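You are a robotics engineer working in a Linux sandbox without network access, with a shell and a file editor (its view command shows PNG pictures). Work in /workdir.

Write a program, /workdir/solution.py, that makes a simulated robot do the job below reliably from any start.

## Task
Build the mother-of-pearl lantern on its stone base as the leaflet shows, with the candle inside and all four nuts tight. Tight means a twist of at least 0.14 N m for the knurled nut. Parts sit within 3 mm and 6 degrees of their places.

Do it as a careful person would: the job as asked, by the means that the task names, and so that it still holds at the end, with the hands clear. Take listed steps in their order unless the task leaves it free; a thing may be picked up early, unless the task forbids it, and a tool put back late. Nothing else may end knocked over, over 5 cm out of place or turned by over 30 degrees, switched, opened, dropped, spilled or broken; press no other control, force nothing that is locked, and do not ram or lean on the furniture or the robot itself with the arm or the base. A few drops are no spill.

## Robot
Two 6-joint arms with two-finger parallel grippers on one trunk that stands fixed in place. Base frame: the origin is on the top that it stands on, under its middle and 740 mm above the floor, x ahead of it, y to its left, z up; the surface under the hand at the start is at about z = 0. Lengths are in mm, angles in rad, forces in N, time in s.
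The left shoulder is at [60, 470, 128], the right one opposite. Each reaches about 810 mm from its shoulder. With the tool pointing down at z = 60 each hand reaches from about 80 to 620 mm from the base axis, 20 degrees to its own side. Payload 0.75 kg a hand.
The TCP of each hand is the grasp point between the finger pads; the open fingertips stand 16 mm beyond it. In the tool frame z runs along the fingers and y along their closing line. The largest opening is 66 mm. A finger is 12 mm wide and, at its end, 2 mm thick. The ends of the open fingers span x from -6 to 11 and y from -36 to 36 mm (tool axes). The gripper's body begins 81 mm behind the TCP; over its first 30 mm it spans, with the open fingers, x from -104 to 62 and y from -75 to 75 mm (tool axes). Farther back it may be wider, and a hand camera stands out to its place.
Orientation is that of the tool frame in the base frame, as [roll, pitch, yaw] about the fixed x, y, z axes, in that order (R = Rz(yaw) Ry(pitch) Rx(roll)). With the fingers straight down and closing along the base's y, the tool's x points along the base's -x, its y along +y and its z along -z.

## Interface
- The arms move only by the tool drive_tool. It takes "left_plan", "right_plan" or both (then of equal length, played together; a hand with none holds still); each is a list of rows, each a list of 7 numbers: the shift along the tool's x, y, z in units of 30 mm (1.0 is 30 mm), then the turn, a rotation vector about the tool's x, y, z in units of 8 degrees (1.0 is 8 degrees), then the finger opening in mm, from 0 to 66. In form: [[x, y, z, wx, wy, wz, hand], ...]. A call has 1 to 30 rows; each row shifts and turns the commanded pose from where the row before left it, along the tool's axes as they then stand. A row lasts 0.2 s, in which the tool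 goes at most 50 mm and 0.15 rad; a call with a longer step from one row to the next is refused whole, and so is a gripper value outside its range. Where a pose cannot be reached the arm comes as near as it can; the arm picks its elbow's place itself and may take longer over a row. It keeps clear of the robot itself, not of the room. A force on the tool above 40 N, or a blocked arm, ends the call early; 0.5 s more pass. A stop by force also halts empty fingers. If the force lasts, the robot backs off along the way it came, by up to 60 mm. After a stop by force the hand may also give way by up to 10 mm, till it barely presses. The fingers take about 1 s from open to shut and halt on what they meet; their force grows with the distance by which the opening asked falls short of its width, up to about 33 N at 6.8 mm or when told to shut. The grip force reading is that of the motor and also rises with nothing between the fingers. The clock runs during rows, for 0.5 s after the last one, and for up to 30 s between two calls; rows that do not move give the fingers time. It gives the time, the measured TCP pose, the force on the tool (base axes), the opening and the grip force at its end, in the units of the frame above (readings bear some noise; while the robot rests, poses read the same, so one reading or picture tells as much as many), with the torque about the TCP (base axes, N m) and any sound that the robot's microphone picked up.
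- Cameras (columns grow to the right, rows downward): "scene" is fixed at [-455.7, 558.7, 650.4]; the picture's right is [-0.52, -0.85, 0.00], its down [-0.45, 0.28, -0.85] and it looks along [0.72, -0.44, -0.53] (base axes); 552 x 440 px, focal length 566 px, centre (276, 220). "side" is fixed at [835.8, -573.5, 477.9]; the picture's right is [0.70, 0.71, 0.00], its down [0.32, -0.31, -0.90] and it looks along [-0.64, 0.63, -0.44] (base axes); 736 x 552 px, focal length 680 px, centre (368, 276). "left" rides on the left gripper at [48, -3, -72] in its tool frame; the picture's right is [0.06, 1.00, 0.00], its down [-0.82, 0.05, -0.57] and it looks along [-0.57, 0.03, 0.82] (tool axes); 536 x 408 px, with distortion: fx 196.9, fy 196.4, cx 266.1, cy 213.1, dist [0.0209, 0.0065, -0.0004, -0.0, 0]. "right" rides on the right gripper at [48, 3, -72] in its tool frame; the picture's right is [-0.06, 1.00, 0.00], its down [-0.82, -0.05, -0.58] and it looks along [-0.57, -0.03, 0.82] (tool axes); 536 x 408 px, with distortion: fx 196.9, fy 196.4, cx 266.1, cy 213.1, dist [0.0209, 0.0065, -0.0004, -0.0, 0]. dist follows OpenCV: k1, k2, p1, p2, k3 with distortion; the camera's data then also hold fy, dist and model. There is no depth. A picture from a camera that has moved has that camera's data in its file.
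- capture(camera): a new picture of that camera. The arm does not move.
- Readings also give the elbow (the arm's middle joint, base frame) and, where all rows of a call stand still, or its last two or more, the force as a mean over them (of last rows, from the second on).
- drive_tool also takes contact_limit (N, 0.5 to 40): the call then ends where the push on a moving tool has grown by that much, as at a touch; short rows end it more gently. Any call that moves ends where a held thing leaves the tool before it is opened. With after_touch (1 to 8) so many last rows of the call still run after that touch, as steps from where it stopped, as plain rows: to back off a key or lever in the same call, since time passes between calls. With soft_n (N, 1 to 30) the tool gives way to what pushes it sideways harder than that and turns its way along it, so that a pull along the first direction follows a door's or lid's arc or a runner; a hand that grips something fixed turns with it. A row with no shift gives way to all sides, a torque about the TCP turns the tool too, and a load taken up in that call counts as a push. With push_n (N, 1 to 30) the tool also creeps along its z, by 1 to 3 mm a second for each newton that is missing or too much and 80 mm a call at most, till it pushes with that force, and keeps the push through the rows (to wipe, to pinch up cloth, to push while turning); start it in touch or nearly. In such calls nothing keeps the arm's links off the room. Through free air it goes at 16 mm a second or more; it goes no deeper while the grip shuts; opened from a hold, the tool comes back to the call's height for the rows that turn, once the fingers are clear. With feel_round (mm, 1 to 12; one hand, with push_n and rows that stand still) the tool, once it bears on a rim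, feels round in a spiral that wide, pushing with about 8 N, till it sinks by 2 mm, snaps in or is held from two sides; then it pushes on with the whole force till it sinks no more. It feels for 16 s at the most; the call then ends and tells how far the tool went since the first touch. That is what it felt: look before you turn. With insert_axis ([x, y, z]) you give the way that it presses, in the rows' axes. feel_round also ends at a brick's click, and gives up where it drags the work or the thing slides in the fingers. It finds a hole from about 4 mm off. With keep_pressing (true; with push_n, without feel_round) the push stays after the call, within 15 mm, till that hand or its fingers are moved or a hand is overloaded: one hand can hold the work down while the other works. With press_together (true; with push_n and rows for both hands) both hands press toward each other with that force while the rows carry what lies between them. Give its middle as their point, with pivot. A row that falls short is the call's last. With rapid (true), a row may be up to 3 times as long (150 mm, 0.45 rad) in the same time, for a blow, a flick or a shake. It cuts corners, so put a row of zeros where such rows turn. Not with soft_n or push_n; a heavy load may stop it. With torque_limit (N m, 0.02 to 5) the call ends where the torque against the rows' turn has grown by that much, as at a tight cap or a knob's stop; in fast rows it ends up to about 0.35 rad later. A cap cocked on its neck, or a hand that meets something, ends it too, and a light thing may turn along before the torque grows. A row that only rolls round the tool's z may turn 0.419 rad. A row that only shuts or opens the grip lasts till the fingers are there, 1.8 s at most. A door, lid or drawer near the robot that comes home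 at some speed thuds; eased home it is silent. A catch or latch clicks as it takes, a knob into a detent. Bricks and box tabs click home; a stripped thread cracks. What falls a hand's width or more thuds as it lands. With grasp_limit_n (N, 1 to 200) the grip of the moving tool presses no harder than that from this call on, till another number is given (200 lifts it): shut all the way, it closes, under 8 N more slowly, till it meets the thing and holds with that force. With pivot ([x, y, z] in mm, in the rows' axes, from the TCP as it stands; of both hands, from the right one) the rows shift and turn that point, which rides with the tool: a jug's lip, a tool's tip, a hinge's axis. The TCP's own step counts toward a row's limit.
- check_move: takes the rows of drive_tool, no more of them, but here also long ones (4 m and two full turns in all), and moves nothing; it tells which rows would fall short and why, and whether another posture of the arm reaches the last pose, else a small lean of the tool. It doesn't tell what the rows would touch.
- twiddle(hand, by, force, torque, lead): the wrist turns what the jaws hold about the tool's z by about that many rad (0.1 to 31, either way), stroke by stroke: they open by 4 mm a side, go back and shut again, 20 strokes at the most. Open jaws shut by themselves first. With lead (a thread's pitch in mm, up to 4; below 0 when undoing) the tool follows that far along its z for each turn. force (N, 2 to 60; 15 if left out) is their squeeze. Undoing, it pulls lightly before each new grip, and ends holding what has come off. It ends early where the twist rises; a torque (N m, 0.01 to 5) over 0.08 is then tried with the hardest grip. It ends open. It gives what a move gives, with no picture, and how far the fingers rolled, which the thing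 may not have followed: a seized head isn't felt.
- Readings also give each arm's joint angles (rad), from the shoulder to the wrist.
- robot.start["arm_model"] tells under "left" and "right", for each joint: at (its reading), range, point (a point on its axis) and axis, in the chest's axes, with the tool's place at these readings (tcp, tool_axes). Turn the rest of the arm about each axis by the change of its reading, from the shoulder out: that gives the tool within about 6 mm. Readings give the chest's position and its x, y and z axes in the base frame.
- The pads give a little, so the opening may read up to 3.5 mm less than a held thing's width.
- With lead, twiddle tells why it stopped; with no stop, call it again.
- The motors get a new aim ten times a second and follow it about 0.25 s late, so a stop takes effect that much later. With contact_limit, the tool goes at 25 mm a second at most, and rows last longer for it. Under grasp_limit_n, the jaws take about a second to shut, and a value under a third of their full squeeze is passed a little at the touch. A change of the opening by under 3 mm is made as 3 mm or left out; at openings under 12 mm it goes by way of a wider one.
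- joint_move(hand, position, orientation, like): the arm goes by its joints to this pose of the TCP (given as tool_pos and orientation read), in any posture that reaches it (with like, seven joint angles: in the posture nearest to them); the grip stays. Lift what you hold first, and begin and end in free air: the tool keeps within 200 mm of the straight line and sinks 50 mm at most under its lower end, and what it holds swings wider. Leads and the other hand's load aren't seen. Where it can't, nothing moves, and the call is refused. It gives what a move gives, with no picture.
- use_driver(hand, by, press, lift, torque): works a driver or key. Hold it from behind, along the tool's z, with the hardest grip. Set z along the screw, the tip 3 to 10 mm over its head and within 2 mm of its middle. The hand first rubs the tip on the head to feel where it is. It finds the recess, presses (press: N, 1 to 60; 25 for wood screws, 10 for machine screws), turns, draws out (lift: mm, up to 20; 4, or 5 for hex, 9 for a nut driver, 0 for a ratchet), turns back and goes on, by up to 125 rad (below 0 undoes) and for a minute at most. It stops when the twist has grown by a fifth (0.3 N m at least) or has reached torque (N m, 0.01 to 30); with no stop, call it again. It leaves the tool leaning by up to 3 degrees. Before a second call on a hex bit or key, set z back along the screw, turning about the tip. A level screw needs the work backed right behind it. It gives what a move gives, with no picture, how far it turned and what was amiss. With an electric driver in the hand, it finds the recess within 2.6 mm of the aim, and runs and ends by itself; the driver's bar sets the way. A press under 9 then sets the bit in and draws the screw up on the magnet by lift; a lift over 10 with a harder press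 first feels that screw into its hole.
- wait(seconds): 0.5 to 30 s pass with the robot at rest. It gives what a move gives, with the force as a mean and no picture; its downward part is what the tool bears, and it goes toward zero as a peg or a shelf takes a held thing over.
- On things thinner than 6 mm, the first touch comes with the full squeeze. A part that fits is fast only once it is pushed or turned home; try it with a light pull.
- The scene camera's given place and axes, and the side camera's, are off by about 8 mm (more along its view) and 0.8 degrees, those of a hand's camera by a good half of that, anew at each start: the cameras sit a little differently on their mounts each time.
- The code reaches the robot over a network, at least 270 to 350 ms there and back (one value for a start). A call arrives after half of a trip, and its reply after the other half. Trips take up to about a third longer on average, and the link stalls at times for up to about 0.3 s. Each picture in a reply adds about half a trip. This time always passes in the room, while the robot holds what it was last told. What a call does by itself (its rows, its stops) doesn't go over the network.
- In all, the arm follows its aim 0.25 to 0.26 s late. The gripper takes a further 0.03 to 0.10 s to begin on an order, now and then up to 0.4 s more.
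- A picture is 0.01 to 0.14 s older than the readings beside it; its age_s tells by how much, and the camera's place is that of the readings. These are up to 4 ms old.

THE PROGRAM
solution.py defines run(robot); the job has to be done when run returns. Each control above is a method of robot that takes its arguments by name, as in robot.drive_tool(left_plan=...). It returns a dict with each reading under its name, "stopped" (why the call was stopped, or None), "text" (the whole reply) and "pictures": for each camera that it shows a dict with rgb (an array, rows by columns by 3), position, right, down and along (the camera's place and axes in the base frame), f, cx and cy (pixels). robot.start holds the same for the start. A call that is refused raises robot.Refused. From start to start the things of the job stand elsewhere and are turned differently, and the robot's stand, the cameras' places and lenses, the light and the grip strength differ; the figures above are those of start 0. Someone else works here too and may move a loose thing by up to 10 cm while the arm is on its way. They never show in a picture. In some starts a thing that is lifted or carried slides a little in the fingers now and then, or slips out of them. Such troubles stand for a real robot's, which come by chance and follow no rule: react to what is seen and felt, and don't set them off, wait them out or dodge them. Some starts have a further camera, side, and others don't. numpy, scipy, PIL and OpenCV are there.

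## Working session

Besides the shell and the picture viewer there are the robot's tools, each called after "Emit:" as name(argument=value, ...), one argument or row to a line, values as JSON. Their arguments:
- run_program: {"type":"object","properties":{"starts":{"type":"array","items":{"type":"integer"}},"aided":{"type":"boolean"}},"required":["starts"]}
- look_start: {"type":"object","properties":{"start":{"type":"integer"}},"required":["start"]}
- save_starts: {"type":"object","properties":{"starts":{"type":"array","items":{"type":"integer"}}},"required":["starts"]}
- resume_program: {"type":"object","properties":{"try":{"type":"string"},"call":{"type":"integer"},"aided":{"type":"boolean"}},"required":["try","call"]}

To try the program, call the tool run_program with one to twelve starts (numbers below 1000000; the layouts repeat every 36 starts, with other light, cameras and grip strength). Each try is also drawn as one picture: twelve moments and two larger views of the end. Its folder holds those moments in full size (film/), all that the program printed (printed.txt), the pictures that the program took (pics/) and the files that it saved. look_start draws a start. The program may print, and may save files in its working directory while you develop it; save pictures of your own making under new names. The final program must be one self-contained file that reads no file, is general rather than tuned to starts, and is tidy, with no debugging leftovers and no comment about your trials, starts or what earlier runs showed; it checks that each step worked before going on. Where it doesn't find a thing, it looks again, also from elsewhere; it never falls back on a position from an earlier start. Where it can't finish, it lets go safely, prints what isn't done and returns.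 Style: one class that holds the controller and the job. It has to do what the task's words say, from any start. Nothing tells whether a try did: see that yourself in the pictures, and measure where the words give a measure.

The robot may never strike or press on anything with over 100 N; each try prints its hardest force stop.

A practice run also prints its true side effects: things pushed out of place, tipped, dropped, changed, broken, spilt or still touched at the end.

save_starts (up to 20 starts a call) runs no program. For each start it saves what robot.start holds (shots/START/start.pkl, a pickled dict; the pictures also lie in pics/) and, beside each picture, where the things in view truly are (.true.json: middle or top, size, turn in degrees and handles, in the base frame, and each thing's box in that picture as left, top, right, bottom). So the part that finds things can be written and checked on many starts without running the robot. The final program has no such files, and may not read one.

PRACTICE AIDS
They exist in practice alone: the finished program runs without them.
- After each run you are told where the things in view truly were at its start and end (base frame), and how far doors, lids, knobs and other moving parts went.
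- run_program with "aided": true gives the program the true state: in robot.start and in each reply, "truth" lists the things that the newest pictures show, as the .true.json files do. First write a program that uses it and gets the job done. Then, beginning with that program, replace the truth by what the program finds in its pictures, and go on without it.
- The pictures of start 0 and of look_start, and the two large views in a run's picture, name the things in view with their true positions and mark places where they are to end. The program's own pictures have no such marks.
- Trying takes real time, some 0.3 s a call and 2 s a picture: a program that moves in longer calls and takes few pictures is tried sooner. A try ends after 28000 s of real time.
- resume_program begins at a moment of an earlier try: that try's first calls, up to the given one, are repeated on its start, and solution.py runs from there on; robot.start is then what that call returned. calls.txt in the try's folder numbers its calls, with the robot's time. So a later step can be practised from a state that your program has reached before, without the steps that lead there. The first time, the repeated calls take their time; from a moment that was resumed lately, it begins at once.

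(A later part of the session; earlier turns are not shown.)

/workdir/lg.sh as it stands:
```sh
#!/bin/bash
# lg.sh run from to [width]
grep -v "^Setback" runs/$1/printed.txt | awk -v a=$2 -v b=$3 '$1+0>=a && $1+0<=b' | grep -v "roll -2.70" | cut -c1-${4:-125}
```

Emit:
run_program(
  starts=[73,74,75,79,82,86,88,89,90,91,92,93],
)

```text
start 73: the program ran to its end; ended at 1785 s after 982 calls; force stops 0; side effects: none; picture: runs/021_start73/film.png
truly, at the start (base frame, mm): candle cup middle [185.0, 268.0, 10.0], turned -63.0 degrees; pillar candle middle [153.0, 101.0, 20.0], turned -179.0 degrees; corner post middle [282.0, 200.0, 64.0], turned -95.0 degrees; corner post middle [277.0, 147.0, 64.0], turned -95.0 degrees; corner post middle [273.0, 93.0, 64.0], turned -95.0 degrees; corner post middle [268.0, 39.0, 64.0], turned -95.0 degrees; carved panel middle [392.0, 196.0, 25.0], turned 3.0 degrees; carved panel middle [394.0, 150.0, 25.0], turned 3.0 degrees; carved panel middle [397.0, 104.0, 25.0], turned 3.0 degrees; carved panel middle [399.0, 58.0, 25.0], turned 3.0 degrees; shell pane middle [381.0, -228.0, 34.0], turned 7.0 degrees; shell pane middle [386.0, -274.0, 34.0], turned 7.0 degrees; shell pane middle [392.0, -320.0, 34.0], turned 7.0 degrees; shell pane middle [397.0, -365.0, 34.0], turned 7.0 degrees; top frame middle [419.0, -531.0, 19.0], turned -96.0 degrees; copper cowl middle [444.0, 361.0, 26.0], turned -27.0 degrees
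truly, at the end (base frame, mm): candle cup middle [331.0, -101.0, 40.0], turned -91.0 degrees; pillar candle middle [331.0, -101.0, 54.0], turned -88.0 degrees; corner post middle [374.0, -56.0, 83.0], turned -89.0 degrees; corner post middle [376.0, -144.0, 83.0], turned -89.0 degrees; corner post middle [288.0, -146.0, 83.0], turned -90.0 degrees; corner post middle [285.0, -58.0, 83.0], turned -89.0 degrees; carved panel middle [391.0, 190.0, 25.0], turned 4.0 degrees; carved panel middle [480.0, 262.0, 20.0], turned 22.0 degrees; carved panel middle [397.0, 97.0, 25.0], turned 4.0 degrees; carved panel middle [400.0, 52.0, 25.0], turned 4.0 degrees; shell pane middle [381.0, -228.0, 34.0], turned 7.0 degrees; shell pane middle [386.0, -274.0, 34.0], turned 7.0 degrees; shell pane middle [392.0, -320.0, 34.0], turned 7.0 degrees; shell pane middle [397.0, -365.0, 34.0], turned 7.0 degrees; top frame middle [419.0, -531.0, 19.0], turned -96.0 degrees; copper cowl middle [444.0, 361.0, 26.0], turned -27.0 degrees
108.5 | -0.0 1.8 0.4) share 0.43 (1.0 -0.2 0.2 | 0.2 -1.9 0.1)
 951 TROUBLE the panel does not go in
Setback: the panel does not go in.
 952 LEAVE panel 3 left tilt 40 [396. 148.   5.] seat None q [-1.    0.36  1.89  0.98  0.74 -1.72] cost 0.6 drop 0
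 960   to 18.0: (-0.4 0.4 16.6 | -0.0 0.1 -0.3) share 0.39 (-0.1 0.1 -0.1 | -0.1 -0.0 -0.1)
 962   to 8.0: (-0.3 -0.4 7.5 | -0.1 0.1 -0.2) share 0.38 (-0.1 0.1 -0.1 | -0.1 -0.0 -0.2)
 964   to -2.0: (0.4 -0.7 0.6 | -0.2 -0.1 -0.3) share 0.35 (-0.1 0.2 -0.2 | -0.1 -0.1 -0.2)
 967 left (0.1 -0.6 0.2 | 0.2 0.4 0.1) share 0.66
 967 TAKE panel 3 left tilt 36 [395. 146.   5.] seat None q [-0.98  0.36  1.84  0.82  0.77 -1.57] cost 0.5 drop 0
 970 confirm 0.5586321435006806 0.8873427806069403
 972 take miss [-0.5 -0.8 -0.3] [ 0.  -0.1 -0.5] share 0.41
 973 gripped 2.7 of 4.0 26.1
 975 held (-0.3 -0.1 0.2 | -0.0 -1.3 0.2) share 0.74
Not in place: panel, panel, panel, panel, pane, pane, pane, pane, frame, nut, nut, nut, nut, cowl.
calls 982 cpu 96

start 74: the program ran to its end; ended at 2919 s after 1541 calls; force stops 0; side effects: none; picture: runs/021_start74/film.png
truly, at the start (base frame, mm): candle cup middle [133.0, 236.0, 10.0], turned -132.0 degrees; pillar candle middle [393.0, 59.0, 20.0], turned -98.0 degrees; corner post middle [227.0, 242.0, 64.0], turned -89.0 degrees; corner post middle [228.0, 188.0, 64.0], turned -89.0 degrees; corner post middle [230.0, 134.0, 64.0], turned -89.0 degrees; corner post middle [231.0, 80.0, 64.0], turned -89.0 degrees; carved panel middle [323.0, 268.0, 25.0], turned 14.0 degrees; carved panel middle [334.0, 224.0, 25.0], turned 14.0 degrees; carved panel middle [345.0, 179.0, 25.0], turned 14.0 degrees; carved panel middle [356.0, 134.0, 25.0], turned 14.0 degrees; shell pane middle [296.0, -218.0, 34.0], turned 12.0 degrees; shell pane middle [306.0, -263.0, 34.0], turned 12.0 degrees; shell pane middle [315.0, -308.0, 34.0], turned 12.0 degrees; shell pane middle [324.0, -353.0, 34.0], turned 12.0 degrees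; top frame middle [303.0, -510.0, 19.0], turned -66.0 degrees; copper cowl middle [370.0, 389.0, 26.0], turned -59.0 degrees
truly, at the end (base frame, mm): candle cup middle [274.0, -48.0, 40.0], turned -137.0 degrees; pillar candle middle [274.0, -48.0, 54.0], turned -147.0 degrees; corner post middle [316.0, -96.0, 83.0], turned -94.0 degrees; corner post middle [321.0, -8.0, 83.0], turned -93.0 degrees; corner post middle [228.0, -90.0, 83.0], turned -93.0 degrees; corner post middle [234.0, -2.0, 83.0], turned -94.0 degrees; carved panel middle [278.0, -5.0, 56.0], turned -4.0 degrees; carved panel middle [231.0, -46.0, 56.0], turned 86.0 degrees; carved panel middle [272.0, -93.0, 56.0], turned -4.0 degrees; carved panel middle [319.0, -51.0, 56.0], turned -93.0 degrees; shell pane middle [278.0, -5.0, 105.0], turned -3.0 degrees; shell pane middle [272.0, -93.0, 105.0], turned -4.0 degrees; shell pane middle [319.0, -51.0, 105.0], turned 86.0 degrees; shell pane middle [231.0, -46.0, 105.0], turned 86.0 degrees; top frame middle [274.0, -48.0, 140.0], turned -4.0 degrees; copper cowl middle [370.0, 389.0, 26.0], turned -59.0 degrees
gers
Setback: the nut slipped out of the fingers.
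 868 TROUBLE the nut is not to be seen
Setback: the nut is not to be seen.
 929 TROUBLE the nut is not to be seen
Setback: the nut is not to be seen.
 990 TROUBLE the nut is not to be seen
Setback: the nut is not to be seen.
1051 TROUBLE the nut is not to be seen
Setback: the nut is not to be seen.
1112 TROUBLE the nut is not to be seen
Setback: the nut is not to be seen.
1173 TROUBLE the nut is not to be seen
Setback: the nut is not to be seen.
1234 TROUBLE the nut is not to be seen
Setback: the nut is not to be seen.
1295 TROUBLE the nut is not to be seen
Setback: the nut is not to be seen.
1356 TROUBLE the nut is not to be seen
Setback: the nut is not to be seen.
1417 TROUBLE the nut is not to be seen
Setback: the nut is not to be seen.
1478 TROUBLE the nut is not to be seen
Setback: the nut is not to be seen.
1539 TROUBLE the nut is not to be seen
Setback: the nut is not to be seen.
Not in place: nut, nut, cowl.
calls 1541 cpu 106

start 75: the program ran to its end; ended at 2654 s after 1385 calls; force stops 0; side effects: none; picture: runs/021_start75/film.png
truly, at the start (base frame, mm): candle cup middle [48.0, 279.0, 10.0], turned 143.0 degrees; pillar candle middle [99.0, 151.0, 20.0], turned -115.0 degrees; corner post middle [256.0, 265.0, 64.0], turned -86.0 degrees; corner post middle [259.0, 211.0, 64.0], turned -86.0 degrees; corner post middle [263.0, 157.0, 64.0], turned -86.0 degrees; corner post middle [267.0, 103.0, 64.0], turned -86.0 degrees; carved panel middle [377.0, 165.0, 25.0], turned 4.0 degrees; carved panel middle [380.0, 119.0, 25.0], turned 4.0 degrees; carved panel middle [384.0, 73.0, 25.0], turned 4.0 degrees; carved panel middle [387.0, 27.0, 25.0], turned 4.0 degrees; shell pane middle [380.0, -276.0, 34.0], turned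 6.0 degrees; shell pane middle [385.0, -322.0, 34.0], turned 6.0 degrees; shell pane middle [390.0, -367.0, 34.0], turned 6.0 degrees; shell pane middle [395.0, -413.0, 34.0], turned 6.0 degrees; top frame middle [337.0, -540.0, 19.0], turned -95.0 degrees; copper cowl middle [502.0, 362.0, 26.0], turned -140.0 degrees
truly, at the end (base frame, mm): candle cup middle [331.0, -110.0, 40.0], turned 170.0 degrees; pillar candle middle [331.0, -112.0, 54.0], turned -103.0 degrees; corner post middle [373.0, -156.0, 83.0], turned 177.0 degrees; corner post middle [378.0, -68.0, 83.0], turned -93.0 degrees; corner post middle [285.0, -152.0, 83.0], turned -94.0 degrees; corner post middle [290.0, -64.0, 83.0], turned -93.0 degrees; carved panel middle [329.0, -154.0, 56.0], turned 177.0 degrees; carved panel middle [376.0, -112.0, 56.0], turned -93.0 degrees; carved panel middle [335.0, -66.0, 56.0], turned -3.0 degrees; carved panel middle [288.0, -108.0, 56.0], turned 87.0 degrees; shell pane middle [333.0, -66.0, 105.0], turned -3.0 degrees; shell pane middle [329.0, -155.0, 105.0], turned -3.0 degrees; shell pane middle [376.0, -113.0, 105.0], turned 87.0 degrees; shell pane middle [288.0, -109.0, 105.0], turned 87.0 degrees; top frame middle [332.0, -110.0, 140.0], turned -3.0 degrees; copper cowl middle [332.0, -110.0, 162.0], turned 124.0 degrees
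at None q [ 1.35  0.53  1.41  0.02  1.23 -0.01] cost 0.0 drop 0
1361 confirm 0.6900821048341977 0.6900821048341977
1363 take miss [-0.   0.5 -2.4] [-0.1 -0.5  0.1] share 0.66
1365 take miss [-0.7  0.6 -0.7] [-0.  -0.2  0. ] share 0.67
1366 gripped 16.9 of 18.4 22.5
1368 held (1.1 -0.0 0.5 | -0.0 0.3 -0.0) share 0.74
1368 LEAVE cowl 1 right tilt 0 [ 335. -109.  138.] seat 0 q [0.91 0.34 1.25 0.01 1.57 0.1 ] cost 0.0 drop 0
1371 TROUBLE the cowl has slid in the fingers
Setback: the cowl has slid in the fingers.
1371 LEAVE cowl 1 right tilt -0 [ 335. -109.  138.] seat 0 q [0.91 0.34 1.23 0.02 1.6  0.11] cost 0.0 drop 0
1376   to 12.4: (-0.4 -0.3 12.1 | -0.0 0.3 0.3) share 0.63 (-0.0 0.0 0.0 | 0.0 0.0 0.0)
1378   to 2.4: (-0.7 -0.2 1.4 | -0.0 0.3 0.4) share 0.61 (0.0 0.0 0.0 | 0.0 0.0 0.0)
1380   to -2.0: (0.0 0.1 -0.4 | 0.0 0.1 0.4) share 0.56 (0.0 0.0 -0.1 | 0.0 -0.1 -0.0)
1383 left (0.0 0.1 -0.5 | 0.1 0.1 -0.1) share 0.62
The lantern is built and its nuts are tight.
calls 1385 cpu 122

start 79: the program ran to its end; ended at 2332 s after 1288 calls; force stops 4, the hardest at 40 N; side effects: none; picture: runs/021_start79/film.png
truly, at the start (base frame, mm): candle cup middle [184.0, 255.0, 10.0], turned -113.0 degrees; pillar candle middle [139.0, 342.0, 20.0], turned 43.0 degrees; corner post middle [174.0, 164.0, 64.0], turned -111.0 degrees; corner post middle [155.0, 114.0, 64.0], turned -111.0 degrees; corner post middle [136.0, 63.0, 64.0], turned -111.0 degrees; corner post middle [117.0, 13.0, 64.0], turned -111.0 degrees; carved panel middle [306.0, 243.0, 25.0], turned 5.0 degrees; carved panel middle [310.0, 198.0, 25.0], turned 5.0 degrees; carved panel middle [314.0, 152.0, 25.0], turned 5.0 degrees; carved panel middle [318.0, 106.0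, 25.0], turned 5.0 degrees; shell pane middle [354.0, -229.0, 34.0], turned 1.0 degrees; shell pane middle [355.0, -275.0, 34.0], turned 1.0 degrees; shell pane middle [356.0, -321.0, 34.0], turned 1.0 degrees; shell pane middle [357.0, -367.0, 34.0], turned 1.0 degrees; top frame middle [355.0, -550.0, 19.0], turned -69.0 degrees; copper cowl middle [514.0, 214.0, 26.0], turned -155.0 degrees
truly, at the end (base frame, mm): candle cup middle [334.0, -100.0, 40.0], turned -116.0 degrees; pillar candle middle [334.0, -100.0, 54.0], turned 11.0 degrees; corner post middle [375.0, -146.0, 83.0], turned -95.0 degrees; corner post middle [287.0, -142.0, 83.0], turned -92.0 degrees; corner post middle [292.0, -54.0, 83.0], turned -92.0 degrees; corner post middle [379.0, -58.0, 83.0], turned 180.0 degrees; carved panel middle [289.0, -98.0, 56.0], turned -93.0 degrees; carved panel middle [310.0, 195.0, 25.0], turned 6.0 degrees; carved panel middle [654.0, 194.0, 20.0], turned 124.0 degrees; carved panel middle [336.0, -56.0, 56.0], turned 177.0 degrees; shell pane middle [354.0, -229.0, 34.0], turned 1.0 degrees; shell pane middle [355.0, -275.0, 34.0], turned 1.0 degrees; shell pane middle [356.0, -321.0, 34.0], turned 1.0 degrees; shell pane middle [357.0, -367.0, 34.0], turned 1.0 degrees; top frame middle [355.0, -550.0, 19.0], turned -69.0 degrees; copper cowl middle [514.0, 214.0, 26.0], turned -155.0 degrees
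2.] [-0.01  1.    0.  ] rank 2 [0.42, 0.36, 0.37]
1135 discover panel 2 [589. 589.   2.] [ 0.01 -1.    0.  ] rank 2 [0.42, 0.36, 0.37]
1146 TROUBLE the panel is not to be seen
Setback: the panel is not to be seen.
1205 discover panel 2 [635. 587.   2.] [-0. -1.  0.] rank 2 [0.39, 0.36, 0.24, 0.3, 0.27]
1205 discover panel 2 [635. 587.   2.] [ 0. -1.  0.] rank 2 [0.39, 0.37, 0.23, 0.3, 0.27]
1205 discover panel 2 [617. 547.   2.] [0. 1. 0.] rank 2 [0.38, 0.36, 0.09, 0.32, 0.24]
1216 TROUBLE the panel is not to be seen
Setback: the panel is not to be seen.
1275 discover panel 2 [563. 588.   2.] [-0. -1.  0.] rank 2 [0.39, 0.34, 0.35, 0.33]
1275 discover panel 2 [562. 588.   2.] [-0. -1.  0.] rank 2 [0.41, 0.35, 0.36, 0.33]
1275 discover panel 2 [562. 588.   2.] [-0. -1.  0.] rank 2 [0.41, 0.35, 0.36, 0.33]
1286 TROUBLE the panel is not to be seen
Setback: the panel is not to be seen.
Not in place: panel, panel, pane, pane, pane, pane, frame, nut, nut, nut, nut, cowl.
calls 1288 cpu 134

start 82: the program ran to its end; ended at 834 s after 409 calls; force stops 0; side effects: none; picture: runs/021_start82/film.png
truly, at the start (base frame, mm): candle cup middle [158.0, 152.0, 10.0], turned -96.0 degrees; pillar candle middle [246.0, 483.0, 20.0], turned 159.0 degrees; corner post middle [250.0, 289.0, 64.0], turned -79.0 degrees; corner post middle [260.0, 236.0, 64.0], turned -79.0 degrees; corner post middle [271.0, 183.0, 64.0], turned -79.0 degrees; corner post middle [281.0, 130.0, 64.0], turned -79.0 degrees; carved panel middle [386.0, 337.0, 25.0], turned -5.0 degrees; carved panel middle [383.0, 291.0, 25.0], turned -5.0 degrees; carved panel middle [379.0, 245.0, 25.0], turned -5.0 degrees; carved panel middle [375.0, 199.0, 25.0], turned -5.0 degrees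; shell pane middle [380.0, -156.0, 34.0], turned 0.0 degrees; shell pane middle [380.0, -202.0, 34.0], turned 0.0 degrees; shell pane middle [380.0, -248.0, 34.0], turned 0.0 degrees; shell pane middle [380.0, -294.0, 34.0], turned 0.0 degrees; top frame middle [206.0, -330.0, 19.0], turned -112.0 degrees; copper cowl middle [532.0, 370.0, 26.0], turned 73.0 degrees
truly, at the end (base frame, mm): candle cup middle [330.0, -1.0, 40.0], turned -109.0 degrees; pillar candle middle [330.0, -1.0, 54.0], turned 70.0 degrees; corner post middle [105.0, -82.0, 52.0], turned -91.0 degrees; corner post middle [286.0, -44.0, 83.0], turned -89.0 degrees; corner post middle [374.0, 44.0, 83.0], turned -90.0 degrees; corner post middle [286.0, 44.0, 83.0], turned -90.0 degrees; carved panel middle [386.0, 337.0, 25.0], turned -5.0 degrees; carved panel middle [383.0, 291.0, 25.0], turned -5.0 degrees; carved panel middle [379.0, 245.0, 25.0], turned -5.0 degrees; carved panel middle [375.0, 199.0, 25.0], turned -5.0 degrees; shell pane middle [380.0, -156.0, 34.0], turned 0.0 degrees; shell pane middle [380.0, -202.0, 34.0], turned 0.0 degrees; shell pane middle [380.0, -248.0, 34.0], turned 0.0 degrees; shell pane middle [380.0, -294.0, 34.0], turned 0.0 degrees; top frame middle [206.0, -330.0, 19.0], turned -112.0 degrees; copper cowl middle [532.0, 370.0, 26.0], turned 73.0 degrees
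, 0.32]
 365 discover post 4 [105. -86.   0.] [0. 0. 1.] rank 0 [0.32, 0.32, 0.25]
 365 TAKE post 4 right tilt 12 [105. -86.   0.] seat None q [ 1.38  0.08  1.96  0.17  0.92 -0.62] cost 0.1 drop 0
 368 confirm 0.11774849862348817 0.11774849862348817
 368 TROUBLE the post is not where it was
Setback: the post is not where it was.
 377 discover post 4 [ 99. -86.   0.] [0. 0. 1.] rank 0 [0.35, 0.45, 0.35]
 386 discover post 4 [104. -83.   0.] [0. 0. 1.] rank 0 [0.35, 0.24, 0.33]
 386 TAKE post 4 right tilt 12 [104. -83.   0.] seat None q [ 1.37  0.1   1.93  0.2   0.95 -0.81] cost 0.1 drop 0
 389 confirm 0.16926618870115293 0.16926618870115293
 389 TROUBLE the post is not where it was
Setback: the post is not where it was.
 398 discover post 4 [105. -88.   0.] [0. 0. 1.] rank 0 [0.35, 0.24, 0.35]
 407 discover post 4 [101. -84.   0.] [0. 0. 1.] rank 0 [0.61, 0.6, 0.6]
Not in place: post, panel, panel, panel, panel, pane, pane, pane, pane, frame, nut, nut, nut, nut, cowl.
calls 409 cpu 71

start 86: the program ran to its end; ended at 2138 s after 1014 calls; force stops 0; side effects: none; picture: runs/021_start86/film.png
truly, at the start (base frame, mm): candle cup middle [299.0, 341.0, 10.0], turned -5.0 degrees; pillar candle middle [408.0, 36.0, 20.0], turned -4.0 degrees; corner post middle [180.0, 182.0, 64.0], turned -106.0 degrees; corner post middle [165.0, 130.0, 64.0], turned -106.0 degrees; corner post middle [150.0, 78.0, 64.0], turned -106.0 degrees; corner post middle [135.0, 27.0, 64.0], turned -106.0 degrees; carved panel middle [293.0, 170.0, 25.0], turned 6.0 degrees; carved panel middle [298.0, 125.0, 25.0], turned 6.0 degrees; carved panel middle [303.0, 79.0, 25.0], turned 6.0 degrees; carved panel middle [309.0, 33.0, 25.0], turned 6.0 degrees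; shell pane middle [376.0, -219.0, 34.0], turned 5.0 degrees; shell pane middle [380.0, -265.0, 34.0], turned 5.0 degrees; shell pane middle [383.0, -311.0, 34.0], turned 5.0 degrees; shell pane middle [387.0, -356.0, 34.0], turned 5.0 degrees; top frame middle [317.0, -528.0, 19.0], turned -68.0 degrees; copper cowl middle [451.0, 250.0, 26.0], turned -166.0 degrees
truly, at the end (base frame, mm): candle cup middle [327.0, -110.0, 40.0], turned -34.0 degrees; pillar candle middle [327.0, -109.0, 54.0], turned -18.0 degrees; corner post middle [371.0, -154.0, 83.0], turned -92.0 degrees; corner post middle [371.0, -66.0, 83.0], turned -90.0 degrees; corner post middle [283.0, -65.0, 83.0], turned -90.0 degrees; corner post middle [283.0, -154.0, 83.0], turned -90.0 degrees; carved panel middle [327.0, -154.0, 56.0], turned 0.0 degrees; carved panel middle [327.0, -66.0, 56.0], turned 0.0 degrees; carved panel middle [283.0, -110.0, 56.0], turned 90.0 degrees; carved panel middle [371.0, -110.0, 56.0], turned 90.0 degrees; shell pane middle [328.0, -66.0, 105.0], turned 0.0 degrees; shell pane middle [327.0, -153.0, 105.0], turned 0.0 degrees; shell pane middle [371.0, -109.0, 105.0], turned 90.0 degrees; shell pane middle [283.0, -110.0, 105.0], turned 90.0 degrees; top frame middle [326.0, -110.0, 140.0], turned 0.0 degrees; copper cowl middle [325.0, -110.0, 162.0], turned 120.0 degrees
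| -0.0 0.0 -0.1) share 0.74 (-0.0 0.0 0.1 | -0.0 -0.0 -0.0)
 986   to -1.5: (-0.3 0.1 -0.5 | -0.0 -0.0 -0.1) share 0.73 (-0.1 0.0 0.1 | -0.0 -0.0 -0.1)
 989 left (-0.4 -0.1 0.0 | 0.0 0.0 0.0) share 0.79
 989 TAKE cowl 1 right tilt 0 [140. -80.   0.] seat None q [ 1.37  0.28  1.82 -0.02  1.07  0.02] cost 0.0 drop 0
 995 confirm 0.711840187348474 0.711840187348474
 997 take miss [0.3 0.6 0.9] [-0.   0.1 -0.3] share 0.61
 998 gripped 16.5 of 18.4 33.2
1000 held (-0.9 -0.1 -2.1 | -0.0 0.0 -0.0) share 0.69
1000 LEAVE cowl 1 right tilt 0 [ 328. -108.  138.] seat 0 q [ 0.93  0.32  1.29 -0.02  1.56  0.1 ] cost 0.0 drop 0
1005   to 12.4: (0.0 0.1 12.2 | -0.1 0.0 -0.0) share 0.59 (-0.1 -0.0 0.3 | 0.0 0.3 0.0)
1007   to 2.4: (0.2 0.2 4.6 | -0.1 -0.3 0.2) share 0.60 (0.0 -0.0 0.4 | -0.0 0.0 0.0)
1009   to -2.0: (-0.4 0.4 -0.3 | -0.1 0.5 0.2) share 0.50 (-0.0 -0.0 0.3 | -0.0 -0.9 0.0)
1012 left (-0.2 0.5 -0.4 | 0.2 0.2 0.1) share 0.55
The lantern is built and its nuts are tight.
calls 1014 cpu 82

start 88: the program ran to its end; ended at 2465 s after 1215 calls; force stops 1, the hardest at 40 N; side effects: none; picture: runs/021_start88/film.png
truly, at the start (base frame, mm): candle cup middle [198.0, 422.0, 10.0], turned -23.0 degrees; pillar candle middle [37.0, 133.0, 20.0], turned -26.0 degrees; corner post middle [293.0, 335.0, 64.0], turned -91.0 degrees; corner post middle [293.0, 281.0, 64.0], turned -91.0 degrees; corner post middle [292.0, 227.0, 64.0], turned -91.0 degrees; corner post middle [292.0, 173.0, 64.0], turned -91.0 degrees; carved panel middle [403.0, 349.0, 25.0], turned -3.0 degrees; carved panel middle [400.0, 303.0, 25.0], turned -3.0 degrees; carved panel middle [397.0, 257.0, 25.0], turned -3.0 degrees; carved panel middle [394.0, 212.0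, 25.0], turned -3.0 degrees; shell pane middle [412.0, -148.0, 34.0], turned -33.0 degrees; shell pane middle [387.0, -187.0, 34.0], turned -33.0 degrees; shell pane middle [362.0, -225.0, 34.0], turned -33.0 degrees; shell pane middle [337.0, -264.0, 34.0], turned -33.0 degrees; top frame middle [319.0, -449.0, 19.0], turned -100.0 degrees; copper cowl middle [401.0, 467.0, 26.0], turned 43.0 degrees
truly, at the end (base frame, mm): candle cup middle [329.0, -2.0, 40.0], turned -100.0 degrees; pillar candle middle [329.0, -1.0, 54.0], turned -42.0 degrees; corner post middle [286.0, 45.0, 83.0], turned 178.0 degrees; corner post middle [374.0, 42.0, 83.0], turned 178.0 degrees; corner post middle [371.0, -47.0, 83.0], turned 177.0 degrees; corner post middle [283.0, -43.0, 83.0], turned -93.0 degrees; carved panel middle [331.0, 43.0, 56.0], turned -2.0 degrees; carved panel middle [285.0, 2.0, 56.0], turned -92.0 degrees; carved panel middle [373.0, -2.0, 56.0], turned -92.0 degrees; carved panel middle [328.0, -45.0, 56.0], turned 178.0 degrees; shell pane middle [373.0, -3.0, 105.0], turned 88.0 degrees; shell pane middle [327.0, -44.0, 105.0], turned -3.0 degrees; shell pane middle [285.0, 1.0, 105.0], turned 88.0 degrees; top frame middle [328.0, -1.0, 140.0], turned -2.0 degrees; copper cowl middle [401.0, 467.0, 26.0], turned 43.0 degrees; knurled nut middle [286.0, 45.0, 155.0], turned 5.0 degrees
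ver nut 2 [ 184. -412.    0.] [0. 0. 1.] rank 0 [1.15, 1.03, 0.97]
1184 TAKE nut 2 right tilt 0 [ 184. -412.    0.] seat None q [ 0.42 -0.49  2.79  0.03  0.86 -0.61] cost 1.4 drop 0
1187 confirm 0.8808818837982583 0.8808818837982583
1189 take miss [  7.   -0.5 -78.5] [-4.6  0.2 17.5] share 0.85
1191 take miss [  7.2   0.3 -78.1] [-4.6  0.5 16.9] share 0.88
1193 take miss [  7.2  -0.3 -77.7] [-4.6  0.4 17. ] share 0.87
1194 gripped 0.0 of 22.0 25.8
1195 TROUBLE the fingers did not get the nut
Setback: the fingers did not get the nut.
The right arm did not take a new command: refused, it found no way there; nothing moved
The right arm did not take a new command: refused, it found no way there; nothing moved
1204 discover nut 2 [ 184. -412.    0.] [0. 0. 1.] rank 0 [1.0, 0.95, 0.82]
The right arm did not take a new command: refused, it found no way there; nothing moved
1213 discover nut 2 [ 184. -412.    0.] [0. 0. 1.] rank 0 [1.1, 0.98, 0.93]
Not in place: nut, cowl.
calls 1215 cpu 103

start 89: the program ran to its end; ended at 2200 s after 1044 calls; force stops 0; side effects: none; picture: runs/021_start89/film.png
truly, at the start (base frame, mm): candle cup middle [259.0, 407.0, 10.0], turned -163.0 degrees; pillar candle middle [112.0, 168.0, 20.0], turned -26.0 degrees; corner post middle [290.0, 306.0, 64.0], turned -96.0 degrees; corner post middle [285.0, 253.0, 64.0], turned -96.0 degrees; corner post middle [280.0, 199.0, 64.0], turned -96.0 degrees; corner post middle [274.0, 145.0, 64.0], turned -96.0 degrees; carved panel middle [387.0, 267.0, 25.0], turned 10.0 degrees; carved panel middle [395.0, 221.0, 25.0], turned 10.0 degrees; carved panel middle [403.0, 176.0, 25.0], turned 10.0 degrees; carved panel middle [410.0, 130.0, 25.0], turned 10.0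 degrees; shell pane middle [356.0, -124.0, 34.0], turned -3.0 degrees; shell pane middle [353.0, -170.0, 34.0], turned -3.0 degrees; shell pane middle [350.0, -216.0, 34.0], turned -3.0 degrees; shell pane middle [348.0, -262.0, 34.0], turned -3.0 degrees; top frame middle [395.0, -449.0, 19.0], turned -53.0 degrees; copper cowl middle [547.0, 402.0, 26.0], turned 152.0 degrees
truly, at the end (base frame, mm): candle cup middle [330.0, 10.0, 40.0], turned 122.0 degrees; pillar candle middle [329.0, 9.0, 54.0], turned -46.0 degrees; corner post middle [287.0, 55.0, 83.0], turned 180.0 degrees; corner post middle [287.0, -33.0, 83.0], turned -179.0 degrees; corner post middle [374.0, -34.0, 83.0], turned 178.0 degrees; corner post middle [375.0, 54.0, 83.0], turned -91.0 degrees; carved panel middle [332.0, 55.0, 56.0], turned -1.0 degrees; carved panel middle [287.0, 12.0, 56.0], turned -90.0 degrees; carved panel middle [375.0, 10.0, 56.0], turned -91.0 degrees; carved panel middle [331.0, -34.0, 56.0], turned 179.0 degrees; shell pane middle [331.0, 55.0, 105.0], turned -1.0 degrees; shell pane middle [375.0, 11.0, 105.0], turned 90.0 degrees; shell pane middle [331.0, -33.0, 105.0], turned -1.0 degrees; shell pane middle [286.0, 11.0, 105.0], turned 89.0 degrees; top frame middle [331.0, 9.0, 140.0], turned 0.0 degrees; copper cowl middle [331.0, 9.0, 162.0], turned 91.0 degrees
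1015   roll -2.70 -> -2.697 35.6 [-10.7, -14.5, -6.9] twist -0.01 
1016   tight at 0.5, twist 0.266 base (333.3 6.6 0.0 | 0.0 0.0 -1.4)
1017 TAKE cowl 1 left tilt 12 [555. 395.   0.] seat None q [-0.16  0.45  1.56  0.05  0.96 -0.15] cost 0.0 drop 0
1023 confirm 0.7226709053135624 0.7226709053135624
1025 take miss [-1.9 -0.5 -0.3] [-0.1 -0.1 -0.2] share 0.63
1027 take miss [-1.6 -0.3  0.5] [ 0.2 -0.1  0.3] share 0.60
1028 gripped 16.7 of 18.4 32.7
1030 held (1.4 -0.0 -0.2 | -0.3 -0.1 0.0) share 0.64
1030 LEAVE cowl 1 left tilt 12 [333.   6. 138.] seat 0 q [-1.02  0.5   1.01 -0.    1.46  0.07] cost 0.0 drop 0
1035   to 12.4: (-0.3 -0.8 10.7 | 0.1 0.4 -0.1) share 0.56 (-0.0 -0.0 0.1 | -0.0 0.0 0.0)
1037   to 2.4: (0.0 -0.6 1.5 | 0.0 -0.3 -0.0) share 0.57 (-0.0 -0.0 0.2 | -0.0 0.2 0.1)
1039   to -2.0: (0.2 -0.4 -0.1 | -0.0 -0.1 -0.0) share 0.55 (0.0 -0.0 0.1 | -0.1 -0.1 0.0)
1042 left (0.2 -0.4 -0.2 | -0.2 0.0 0.1) share 0.61
The lantern is built and its nuts are tight.
calls 1044 cpu 84

start 90: the program ran to its end; ended at 2293 s after 1052 calls; force stops 0; side effects: none; picture: runs/021_start90/film.png
truly, at the start (base frame, mm): candle cup middle [491.0, 417.0, 10.0], turned 124.0 degrees; pillar candle middle [157.0, 227.0, 20.0], turned -122.0 degrees; corner post middle [258.0, 462.0, 64.0], turned -81.0 degrees; corner post middle [267.0, 409.0, 64.0], turned -81.0 degrees; corner post middle [276.0, 356.0, 64.0], turned -81.0 degrees; corner post middle [285.0, 303.0, 64.0], turned -81.0 degrees; carved panel middle [380.0, 404.0, 25.0], turned 0.0 degrees; carved panel middle [380.0, 358.0, 25.0], turned 0.0 degrees; carved panel middle [380.0, 312.0, 25.0], turned 0.0 degrees; carved panel middle [380.0, 266.0, 25.0], turned 0.0 degrees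; shell pane middle [387.0, -16.0, 34.0], turned 0.0 degrees; shell pane middle [387.0, -62.0, 34.0], turned 0.0 degrees; shell pane middle [387.0, -108.0, 34.0], turned 0.0 degrees; shell pane middle [388.0, -154.0, 34.0], turned 0.0 degrees; top frame middle [243.0, -347.0, 19.0], turned -71.0 degrees; copper cowl middle [379.0, 516.0, 26.0], turned 30.0 degrees
truly, at the end (base frame, mm): candle cup middle [325.0, 107.0, 40.0], turned 48.0 degrees; pillar candle middle [324.0, 107.0, 54.0], turned -137.0 degrees; corner post middle [281.0, 64.0, 83.0], turned -179.0 degrees; corner post middle [281.0, 151.0, 83.0], turned 180.0 degrees; corner post middle [369.0, 64.0, 83.0], turned 179.0 degrees; corner post middle [368.0, 152.0, 83.0], turned -89.0 degrees; carved panel middle [369.0, 107.0, 56.0], turned -90.0 degrees; carved panel middle [325.0, 64.0, 56.0], turned 0.0 degrees; shell pane middle [280.0, 107.0, 105.0], turned -90.0 degrees; shell pane middle [369.0, 107.0, 105.0], turned -90.0 degrees; shell pane middle [325.0, 64.0, 105.0], turned 0.0 degrees; shell pane middle [324.0, 151.0, 105.0], turned 0.0 degrees; top frame middle [324.0, 108.0, 140.0], turned 90.0 degrees; copper cowl middle [324.0, 108.0, 162.0], turned -31.0 degrees; knurled nut middle [368.0, 64.0, 155.0], turned -10.0 degrees; knurled nut middle [280.0, 63.0, 155.0], turned 93.0 degrees
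twist 0.27 
1025   roll -2.39 -> -2.416 20.4 [0.7, -1.3, 0.6] twist 0.32 
1027   roll -2.70 -> -2.691 36.3 [0.6, -1.3, -1.2] twist -0.02 
1028   tight at 0.9, twist 0.270 base (324.6 106.5 0.0 | 0.0 0.0 -0.3)
1029 TAKE cowl 1 left tilt 0 [380. 514.   0.] seat None q [0.14 0.07 2.13 0.01 0.94 0.05] cost 0.0 drop 0
1033 confirm 0.746150995798224 0.746150995798224
1035 take miss [ 0.7  0.9 -1.1] [-0.2  0.1  0.1] share 0.69
1036 gripped 16.8 of 18.4 32.9
1038 held (-1.3 0.1 0.4 | 0.1 -0.1 -0.0) share 0.73
1038 LEAVE cowl 1 left tilt -0 [325. 107. 138.] seat 0 q [-0.94  0.31  1.3   0.01  1.54  0.02] cost 0.0 drop 0
1043   to 12.4: (0.3 -0.4 13.1 | -0.1 0.3 -0.4) share 0.60 (0.1 0.0 0.0 | 0.0 -0.1 -0.0)
1045   to 2.4: (0.8 -0.4 4.6 | 0.1 -0.1 -0.4) share 0.62 (-0.0 0.1 0.2 | 0.1 0.0 -0.0)
1047   to -2.0: (0.4 -0.5 0.2 | 0.0 -0.2 -0.4) share 0.61 (-0.0 0.1 0.0 | 0.0 0.2 -0.0)
1050 left (0.6 -0.5 -0.6 | -0.2 -0.0 -0.0) share 0.61
The lantern is built and its nuts are tight.
calls 1052 cpu 85

start 91: the program ran to its end; ended at 1804 s after 1004 calls; force stops 0; side effects: none; picture: runs/021_start91/film.png
truly, at the start (base frame, mm): candle cup middle [70.0, 241.0, 10.0], turned 143.0 degrees; pillar candle middle [302.0, 343.0, 20.0], turned 169.0 degrees; corner post middle [286.0, 226.0, 64.0], turned -95.0 degrees; corner post middle [281.0, 172.0, 64.0], turned -95.0 degrees; corner post middle [277.0, 118.0, 64.0], turned -95.0 degrees; corner post middle [272.0, 64.0, 64.0], turned -95.0 degrees; carved panel middle [383.0, 200.0, 25.0], turned 12.0 degrees; carved panel middle [392.0, 155.0, 25.0], turned 12.0 degrees; carved panel middle [402.0, 110.0, 25.0], turned 12.0 degrees; carved panel middle [411.0, 65.0, 25.0], turned 12.0 degrees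; shell pane middle [285.0, -244.0, 34.0], turned -5.0 degrees; shell pane middle [281.0, -290.0, 34.0], turned -5.0 degrees; shell pane middle [278.0, -336.0, 34.0], turned -5.0 degrees; shell pane middle [274.0, -382.0, 34.0], turned -5.0 degrees; top frame middle [281.0, -533.0, 19.0], turned -96.0 degrees; copper cowl middle [609.0, 174.0, 26.0], turned -71.0 degrees
truly, at the end (base frame, mm): candle cup middle [330.0, -101.0, 40.0], turned 146.0 degrees; pillar candle middle [331.0, -101.0, 54.0], turned 111.0 degrees; corner post middle [375.0, -146.0, 83.0], turned 178.0 degrees; corner post middle [287.0, -146.0, 83.0], turned -90.0 degrees; corner post middle [374.0, -57.0, 83.0], turned -87.0 degrees; corner post middle [287.0, -58.0, 83.0], turned -92.0 degrees; carved panel middle [381.0, 203.0, 25.0], turned 12.0 degrees; carved panel middle [651.0, 375.0, 20.0], turned -125.0 degrees; carved panel middle [331.0, -58.0, 56.0], turned -180.0 degrees; carved panel middle [287.0, -102.0, 56.0], turned 90.0 degrees; shell pane middle [285.0, -244.0, 34.0], turned -5.0 degrees; shell pane middle [281.0, -290.0, 34.0], turned -5.0 degrees; shell pane middle [278.0, -336.0, 34.0], turned -5.0 degrees; shell pane middle [274.0, -382.0, 34.0], turned -5.0 degrees; top frame middle [281.0, -533.0, 19.0], turned -96.0 degrees; copper cowl middle [609.0, 174.0, 26.0], turned -71.0 degrees
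 2.] [ 0.01 -1.    0.  ] rank 2 [0.47, 0.2]
 939 discover panel 3 [615. 595.   2.] [ 0.01 -1.    0.  ] rank 2 [0.46, 0.22]
 948 TROUBLE the panel is not to be seen
Setback: the panel is not to be seen.
 957 discover panel 3 [616. 595.   2.] [ 0.02 -1.    0.  ] rank 2 [0.46, 0.22]
 957 discover panel 3 [616. 555.   2.] [-0.01  1.    0.  ] rank 2 [0.46, 0.23]
 966 TROUBLE the panel is not to be seen
Setback: the panel is not to be seen.
 975 discover panel 3 [627. 596.   2.] [ 0.02 -1.    0.  ] rank 2 [0.33, 0.38]
 975 discover panel 3 [616. 556.   2.] [-0.02  1.    0.  ] rank 2 [0.44]
 975 discover panel 3 [616. 596.   2.] [ 0.02 -1.    0.  ] rank 2 [0.44]
 984 TROUBLE the panel is not to be seen
Setback: the panel is not to be seen.
 993 discover panel 3 [616. 595.   2.] [ 0.01 -1.    0.  ] rank 2 [0.47]
1002 TROUBLE the panel is not to be seen
Setback: the panel is not to be seen.
Not in place: panel, panel, pane, pane, pane, pane, frame, nut, nut, nut, nut, cowl.
calls 1004 cpu 112

start 92: the program ran to its end; ended at 2192 s after 1151 calls; force stops 0; side effects: none; picture: runs/021_start92/film.png
truly, at the start (base frame, mm): candle cup middle [230.0, 409.0, 10.0], turned -156.0 degrees; pillar candle middle [506.0, 274.0, 20.0], turned -133.0 degrees; corner post middle [201.0, 258.0, 64.0], turned -111.0 degrees; corner post middle [182.0, 207.0, 64.0], turned -111.0 degrees; corner post middle [163.0, 157.0, 64.0], turned -111.0 degrees; corner post middle [144.0, 106.0, 64.0], turned -111.0 degrees; carved panel middle [349.0, 274.0, 25.0], turned 2.0 degrees; carved panel middle [351.0, 229.0, 25.0], turned 2.0 degrees; carved panel middle [353.0, 183.0, 25.0], turned 2.0 degrees; carved panel middle [355.0, 137.0, 25.0], turned 2.0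 degrees; shell pane middle [341.0, -163.0, 34.0], turned 19.0 degrees; shell pane middle [356.0, -206.0, 34.0], turned 19.0 degrees; shell pane middle [371.0, -250.0, 34.0], turned 19.0 degrees; shell pane middle [386.0, -293.0, 34.0], turned 19.0 degrees; top frame middle [248.0, -436.0, 19.0], turned -77.0 degrees; copper cowl middle [341.0, 370.0, 26.0], turned -55.0 degrees
truly, at the end (base frame, mm): candle cup middle [323.0, -4.0, 40.0], turned 136.0 degrees; pillar candle middle [323.0, -3.0, 54.0], turned 170.0 degrees; corner post middle [276.0, 39.0, 83.0], turned -178.0 degrees; corner post middle [368.0, -45.0, 83.0], turned -88.0 degrees; corner post middle [364.0, 42.0, 83.0], turned -85.0 degrees; corner post middle [280.0, -49.0, 83.0], turned -87.0 degrees; carved panel middle [278.0, -5.0, 56.0], turned -87.0 degrees; carved panel middle [321.0, 41.0, 56.0], turned 2.0 degrees; carved panel middle [366.0, -1.0, 56.0], turned -87.0 degrees; carved panel middle [325.0, -48.0, 56.0], turned -177.0 degrees; shell pane middle [320.0, 40.0, 105.0], turned 2.0 degrees; shell pane middle [366.0, -1.0, 105.0], turned 92.0 degrees; shell pane middle [324.0, -47.0, 105.0], turned 3.0 degrees; shell pane middle [278.0, -5.0, 105.0], turned 92.0 degrees; top frame middle [322.0, -5.0, 140.0], turned 3.0 degrees; copper cowl middle [321.0, -5.0, 162.0], turned -82.0 degrees
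0. 0. 1.] rank 0 [0.78, 0.81, 0.8]
1127 discover cowl 1 [406. 389.   0.] [0. 0. 1.] rank 0 [0.69, 0.73, 0.71]
1127 TAKE cowl 1 left tilt 12 [406. 389.   0.] seat None q [-0.22  0.04  2.19 -0.05  0.67  0.02] cost 0.0 drop 0
1130 confirm 0.7351200659027228 0.7351200659027228
1132 take miss [-0.  -0.2 -1.4] [ 0.2 -0.  -0.2] share 0.69
1133 gripped 16.8 of 18.4 21.8
1135 held (0.0 0.0 0.8 | -0.2 0.3 0.1) share 0.62
1135 LEAVE cowl 1 left tilt 12 [318.  -4. 138.] seat 0 q [-1.07  0.49  1.02 -0.03  1.37 -0.06] cost 0.0 drop 0
1140   to 12.4: (-0.1 -1.2 11.6 | 0.1 0.0 -0.4) share 0.57 (0.0 0.0 0.0 | 0.0 -0.1 -0.0)
1142   to 12.4: (0.6 -0.7 15.8 | 0.1 -0.3 -0.2) share 0.60 (0.0 -0.0 0.1 | -0.0 0.0 -0.0)
1144   to 2.4: (0.5 -1.5 3.7 | -0.3 -0.4 -0.0) share 0.63 (-0.0 0.0 0.1 | -0.0 0.1 -0.0)
1146   to -2.0: (0.8 -0.8 0.0 | -0.1 -0.2 0.0) share 0.62 (0.0 0.0 0.0 | -0.0 -0.0 -0.1)
1149 left (0.8 -0.7 -0.2 | -0.2 0.1 -0.2) share 0.62
The lantern is built and its nuts are tight.
calls 1151 cpu 88

start 93: the program ran to its end; ended at 2129 s after 1076 calls; force stops 1, the hardest at 40 N; side effects: none; picture: runs/021_start93/film.png
truly, at the start (base frame, mm): candle cup middle [155.0, 279.0, 10.0], turned 53.0 degrees; pillar candle middle [538.0, 355.0, 20.0], turned -162.0 degrees; corner post middle [275.0, 286.0, 64.0], turned -91.0 degrees; corner post middle [273.0, 232.0, 64.0], turned -91.0 degrees; corner post middle [272.0, 178.0, 64.0], turned -91.0 degrees; corner post middle [271.0, 124.0, 64.0], turned -91.0 degrees; carved panel middle [380.0, 279.0, 25.0], turned 0.0 degrees; carved panel middle [380.0, 233.0, 25.0], turned 0.0 degrees; carved panel middle [381.0, 187.0, 25.0], turned 0.0 degrees; carved panel middle [381.0, 141.0,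 25.0], turned 0.0 degrees; shell pane middle [310.0, -132.0, 34.0], turned 2.0 degrees; shell pane middle [312.0, -178.0, 34.0], turned 2.0 degrees; shell pane middle [313.0, -224.0, 34.0], turned 2.0 degrees; shell pane middle [315.0, -270.0, 34.0], turned 2.0 degrees; top frame middle [424.0, -444.0, 19.0], turned -93.0 degrees; copper cowl middle [317.0, 488.0, 26.0], turned 31.0 degrees
truly, at the end (base frame, mm): candle cup middle [329.0, -4.0, 40.0], turned 26.0 degrees; pillar candle middle [330.0, -4.0, 54.0], turned 111.0 degrees; corner post middle [371.0, 43.0, 83.0], turned -176.0 degrees; corner post middle [377.0, -45.0, 83.0], turned -87.0 degrees; corner post middle [289.0, -50.0, 83.0], turned -87.0 degrees; corner post middle [283.0, 37.0, 83.0], turned -85.0 degrees; carved panel middle [328.0, 40.0, 56.0], turned 3.0 degrees; carved panel middle [286.0, -7.0, 56.0], turned -86.0 degrees; carved panel middle [374.0, 0.0, 56.0], turned -86.0 degrees; carved panel middle [334.0, -48.0, 56.0], turned -177.0 degrees; shell pane middle [328.0, 41.0, 105.0], turned 4.0 degrees; shell pane middle [374.0, -1.0, 105.0], turned 94.0 degrees; shell pane middle [334.0, -48.0, 105.0], turned 3.0 degrees; shell pane middle [287.0, -7.0, 105.0], turned 94.0 degrees; top frame middle [331.0, -5.0, 140.0], turned 3.0 degrees; copper cowl middle [317.0, 488.0, 26.0], turned 31.0 degrees
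o hand can bring a nut to its place
Setback: no hand can bring a nut to its place.
1074 TROUBLE no hand can bring a nut to its place
Setback: no hand can bring a nut to its place.
1074 TROUBLE no hand can bring a nut to its place
Setback: no hand can bring a nut to its place.
1074 TROUBLE no hand can bring a nut to its place
Setback: no hand can bring a nut to its place.
1074 TROUBLE no hand can bring a nut to its place
Setback: no hand can bring a nut to its place.
1074 TROUBLE no hand can bring a nut to its place
Setback: no hand can bring a nut to its place.
1074 TROUBLE no hand can bring a nut to its place
Setback: no hand can bring a nut to its place.
1074 TROUBLE no hand can bring a nut to its place
Setback: no hand can bring a nut to its place.
1074 TROUBLE no hand can bring a nut to its place
Setback: no hand can bring a nut to its place.
1074 TROUBLE no hand can bring a nut to its place
Setback: no hand can bring a nut to its place.
Not in place: nut, cowl.
calls 1076 cpu 95
```

```bash
cd /workdir; n=$(grep -n "TAKE panel" runs/021_start73/printed.txt | head -1 | cut -d: -f2 | awk '{print $1}'); ./lg.sh 021_start73 $n $((n+130)) 150
```

```text
 258 left (0.1 0.1 -0.4 | -0.1 0.2 0.0) share 0.55
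 258 TAKE panel 1 left tilt 36 [398.  59.   5.] seat None q [-1.07  0.57  1.48  0.76  0.92 -1.51] cost 0.4 drop 0
 261 confirm 0.4448919957475254 0.9024407295958972
 263 take miss [ 0.4 -0.7 -0.6] [ 0.2  0.2 -0.1] share 0.40
 264 gripped 2.7 of 4.0 26.0
 266 held (-1.3 -0.3 0.7 | -0.5 -1.1 0.0) share 0.67
 266 LEAVE panel 1 left tilt 35 [ 287. -101.   36.] seat 1 q [-1.13  0.66  1.19 -0.36  0.75  0.67] cost 7.1 drop 22
 276   to 104.2: (-0.1 0.5 102.1 | 0.2 0.1 0.5) share 0.66 (-0.3 0.0 0.0 | 0.1 0.1 0.1)
 279   to 94.2: (-0.0 0.4 94.2 | 0.2 0.2 0.7) share 0.60 (-0.3 -0.0 -0.4 | 0.2 -0.2 0.1)
 282   to 82.2: (-0.1 0.5 81.4 | -0.0 0.4 0.5) share 0.57 (-0.1 -0.0 -0.8 | 0.2 -0.3 0.0)
 285   to 22.0: (1.6 0.7 37.4 | 0.3 -0.4 0.5) share 0.48 (0.3 -0.0 -0.2 | 0.2 -0.9 0.0)
 288   wiggle 22.0: (1.5 0.8 37.8 | 0.7 0.4 0.5) share 0.51 (0.4 -0.1 -0.1 | 0.3 -1.7 -0.0)
 291   to 107.2: (-2.0 0.2 106.5 | 0.0 1.6 0.1) share 0.66 (0.3 -0.1 0.3 | 0.2 -1.4 0.2)
 294   to 104.2: (-1.0 1.1 102.6 | 0.2 0.5 -0.0) share 0.73 (-0.4 0.0 -0.2 | -0.0 -0.2 -0.0)
 297   to 104.2: (0.3 -0.4 103.7 | -0.3 -0.1 -0.0) share 0.63 (-0.0 -0.0 -0.0 | 0.0 0.1 0.0)
 300   to 94.2: (0.4 0.6 97.2 | -0.1 -0.0 0.0) share 0.60 (0.3 0.0 -0.1 | 0.0 -0.2 0.0)
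 303   wiggle 94.2: (-0.6 0.7 93.8 | 0.2 0.1 -0.3) share 0.64 (-0.1 -0.1 -0.0 | -0.0 0.0 -0.1)
 306   to 82.2: (-0.6 0.3 81.9 | 0.3 0.1 0.1) share 0.64 (-0.2 -0.1 -0.4 | 0.1 -0.2 0.0)
 309   to 22.0: (1.6 0.8 39.1 | 0.5 -0.7 0.5) share 0.46 (0.1 -0.1 0.3 | 0.1 -0.8 -0.0)
 312   wiggle 22.0: (0.9 1.0 39.8 | 0.7 0.1 0.5) share 0.38 (0.2 -0.1 0.4 | 0.1 -1.9 -0.0)
 315   to 107.2: (-2.1 -0.5 109.4 | 0.1 1.7 -0.3) share 0.72 (0.5 0.1 0.0 | -0.1 -1.7 -0.0)
 315 TROUBLE the panel has slid in the fingers
 315 LEAVE panel 1 left tilt 40 [ 288. -100.   36.] seat 1 q [-1.11  0.63  1.29 -0.5   0.64  0.81] cost 7.8 drop 24
 328   to 104.2: (-0.0 0.2 103.3 | 0.2 -0.4 -0.1) share 0.66 (-0.3 0.1 -0.4 | -0.0 0.2 -0.1)
 331   to 94.2: (0.7 -0.3 93.5 | -0.1 0.0 -0.0) share 0.53 (-0.1 0.1 -0.5 | -0.1 0.1 -0.1)
 334   to 82.2: (0.3 -0.7 81.8 | -0.1 0.1 -0.2) share 0.59 (-0.2 0.1 -0.5 | -0.1 -0.0 -0.2)
 337   to 24.0: (2.2 0.3 40.8 | 0.2 -0.2 0.2) share 0.39 (0.6 0.1 0.5 | -0.1 -1.0 -0.2)
 340   wiggle 24.0: (2.2 0.6 41.0 | 0.4 -0.2 -0.0) share 0.43 (0.7 0.1 0.5 | -0.1 -1.0 -0.2)
 343   to 107.2: (-1.0 0.9 109.2 | -0.1 1.9 -0.6) share 0.69 (0.1 0.2 0.2 | -0.3 -1.8 -0.3)
 346   to 104.2: (1.4 0.9 103.3 | -0.2 0.2 0.1) share 0.55 (-0.1 0.1 -0.5 | -0.0 0.2 -0.0)
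 349   to 104.2: (1.1 0.9 104.6 | -0.2 0.1 0.0) share 0.52 (0.1 0.1 -0.1 | -0.0 0.0 -0.1)
 352   to 104.2: (1.2 -0.2 103.9 | -0.1 -0.1 0.0) share 0.55 (0.1 0.1 0.0 | 0.0 0.1 -0.1)
 355   to 94.2: (0.2 -0.2 95.5 | 0.1 0.2 0.0) share 0.59 (-0.0 0.1 -0.1 | 0.0 -0.3 -0.1)
 358   to 82.2: (0.5 -0.5 80.5 | -0.2 0.0 0.2) share 0.60 (-0.6 0.1 -0.5 | 0.1 -0.0 -0.1)
 361   to 24.0: (2.9 0.3 42.2 | 0.4 -0.4 0.3) share 0.39 (0.8 0.0 0.2 | 0.1 -1.3 -0.1)
 364   wiggle 24.0: (2.5 0.5 42.3 | 0.5 -0.0 0.1) share 0.39 (0.9 0.0 0.1 | 0.1 -1.4 -0.2)
 367   to 107.2: (-1.4 0.3 108.1 | -0.1 2.1 -0.4) share 0.66 (0.2 0.0 0.7 | -0.0 -1.9 -0.1)
 370   to 104.2: (-0.1 -0.0 102.8 | -0.2 -0.0 0.0) share 0.61 (-0.1 0.1 -0.1 | 0.0 0.3 -0.0)
 373   to 94.2: (0.7 0.5 99.0 | 0.1 -0.2 0.1) share 0.62 (0.1 0.1 -0.3 | 0.0 -0.0 -0.1)
 376   wiggle 94.2: (-0.6 0.6 93.9 | 0.1 0.2 -0.1) share 0.68 (-0.3 0.0 -0.3 | -0.2 -0.0 -0.2)
 379   to 82.2: (0.7 0.0 79.9 | -0.2 0.3 0.0) share 0.64 (-0.2 -0.0 -0.8 | 0.0 -0.1 -0.1)
 382   to 24.0: (2.7 0.6 44.1 | 0.4 -0.1 0.1) share 0.37 (1.2 -0.0 -0.4 | 0.0 -1.3 -0.2)
 385   wiggle 24.0: (2.5 0.6 44.6 | 0.6 0.5 0.0) share 0.37 (1.4 -0.0 -0.2 | 0.0 -2.1 -0.2)
 388   to 107.2: (-1.0 0.6 107.4 | 0.1 1.1 0.3) share 0.66 (0.6 0.1 0.5 | 0.1 -1.2 -0.1)
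 388 TROUBLE the panel does not go in
```

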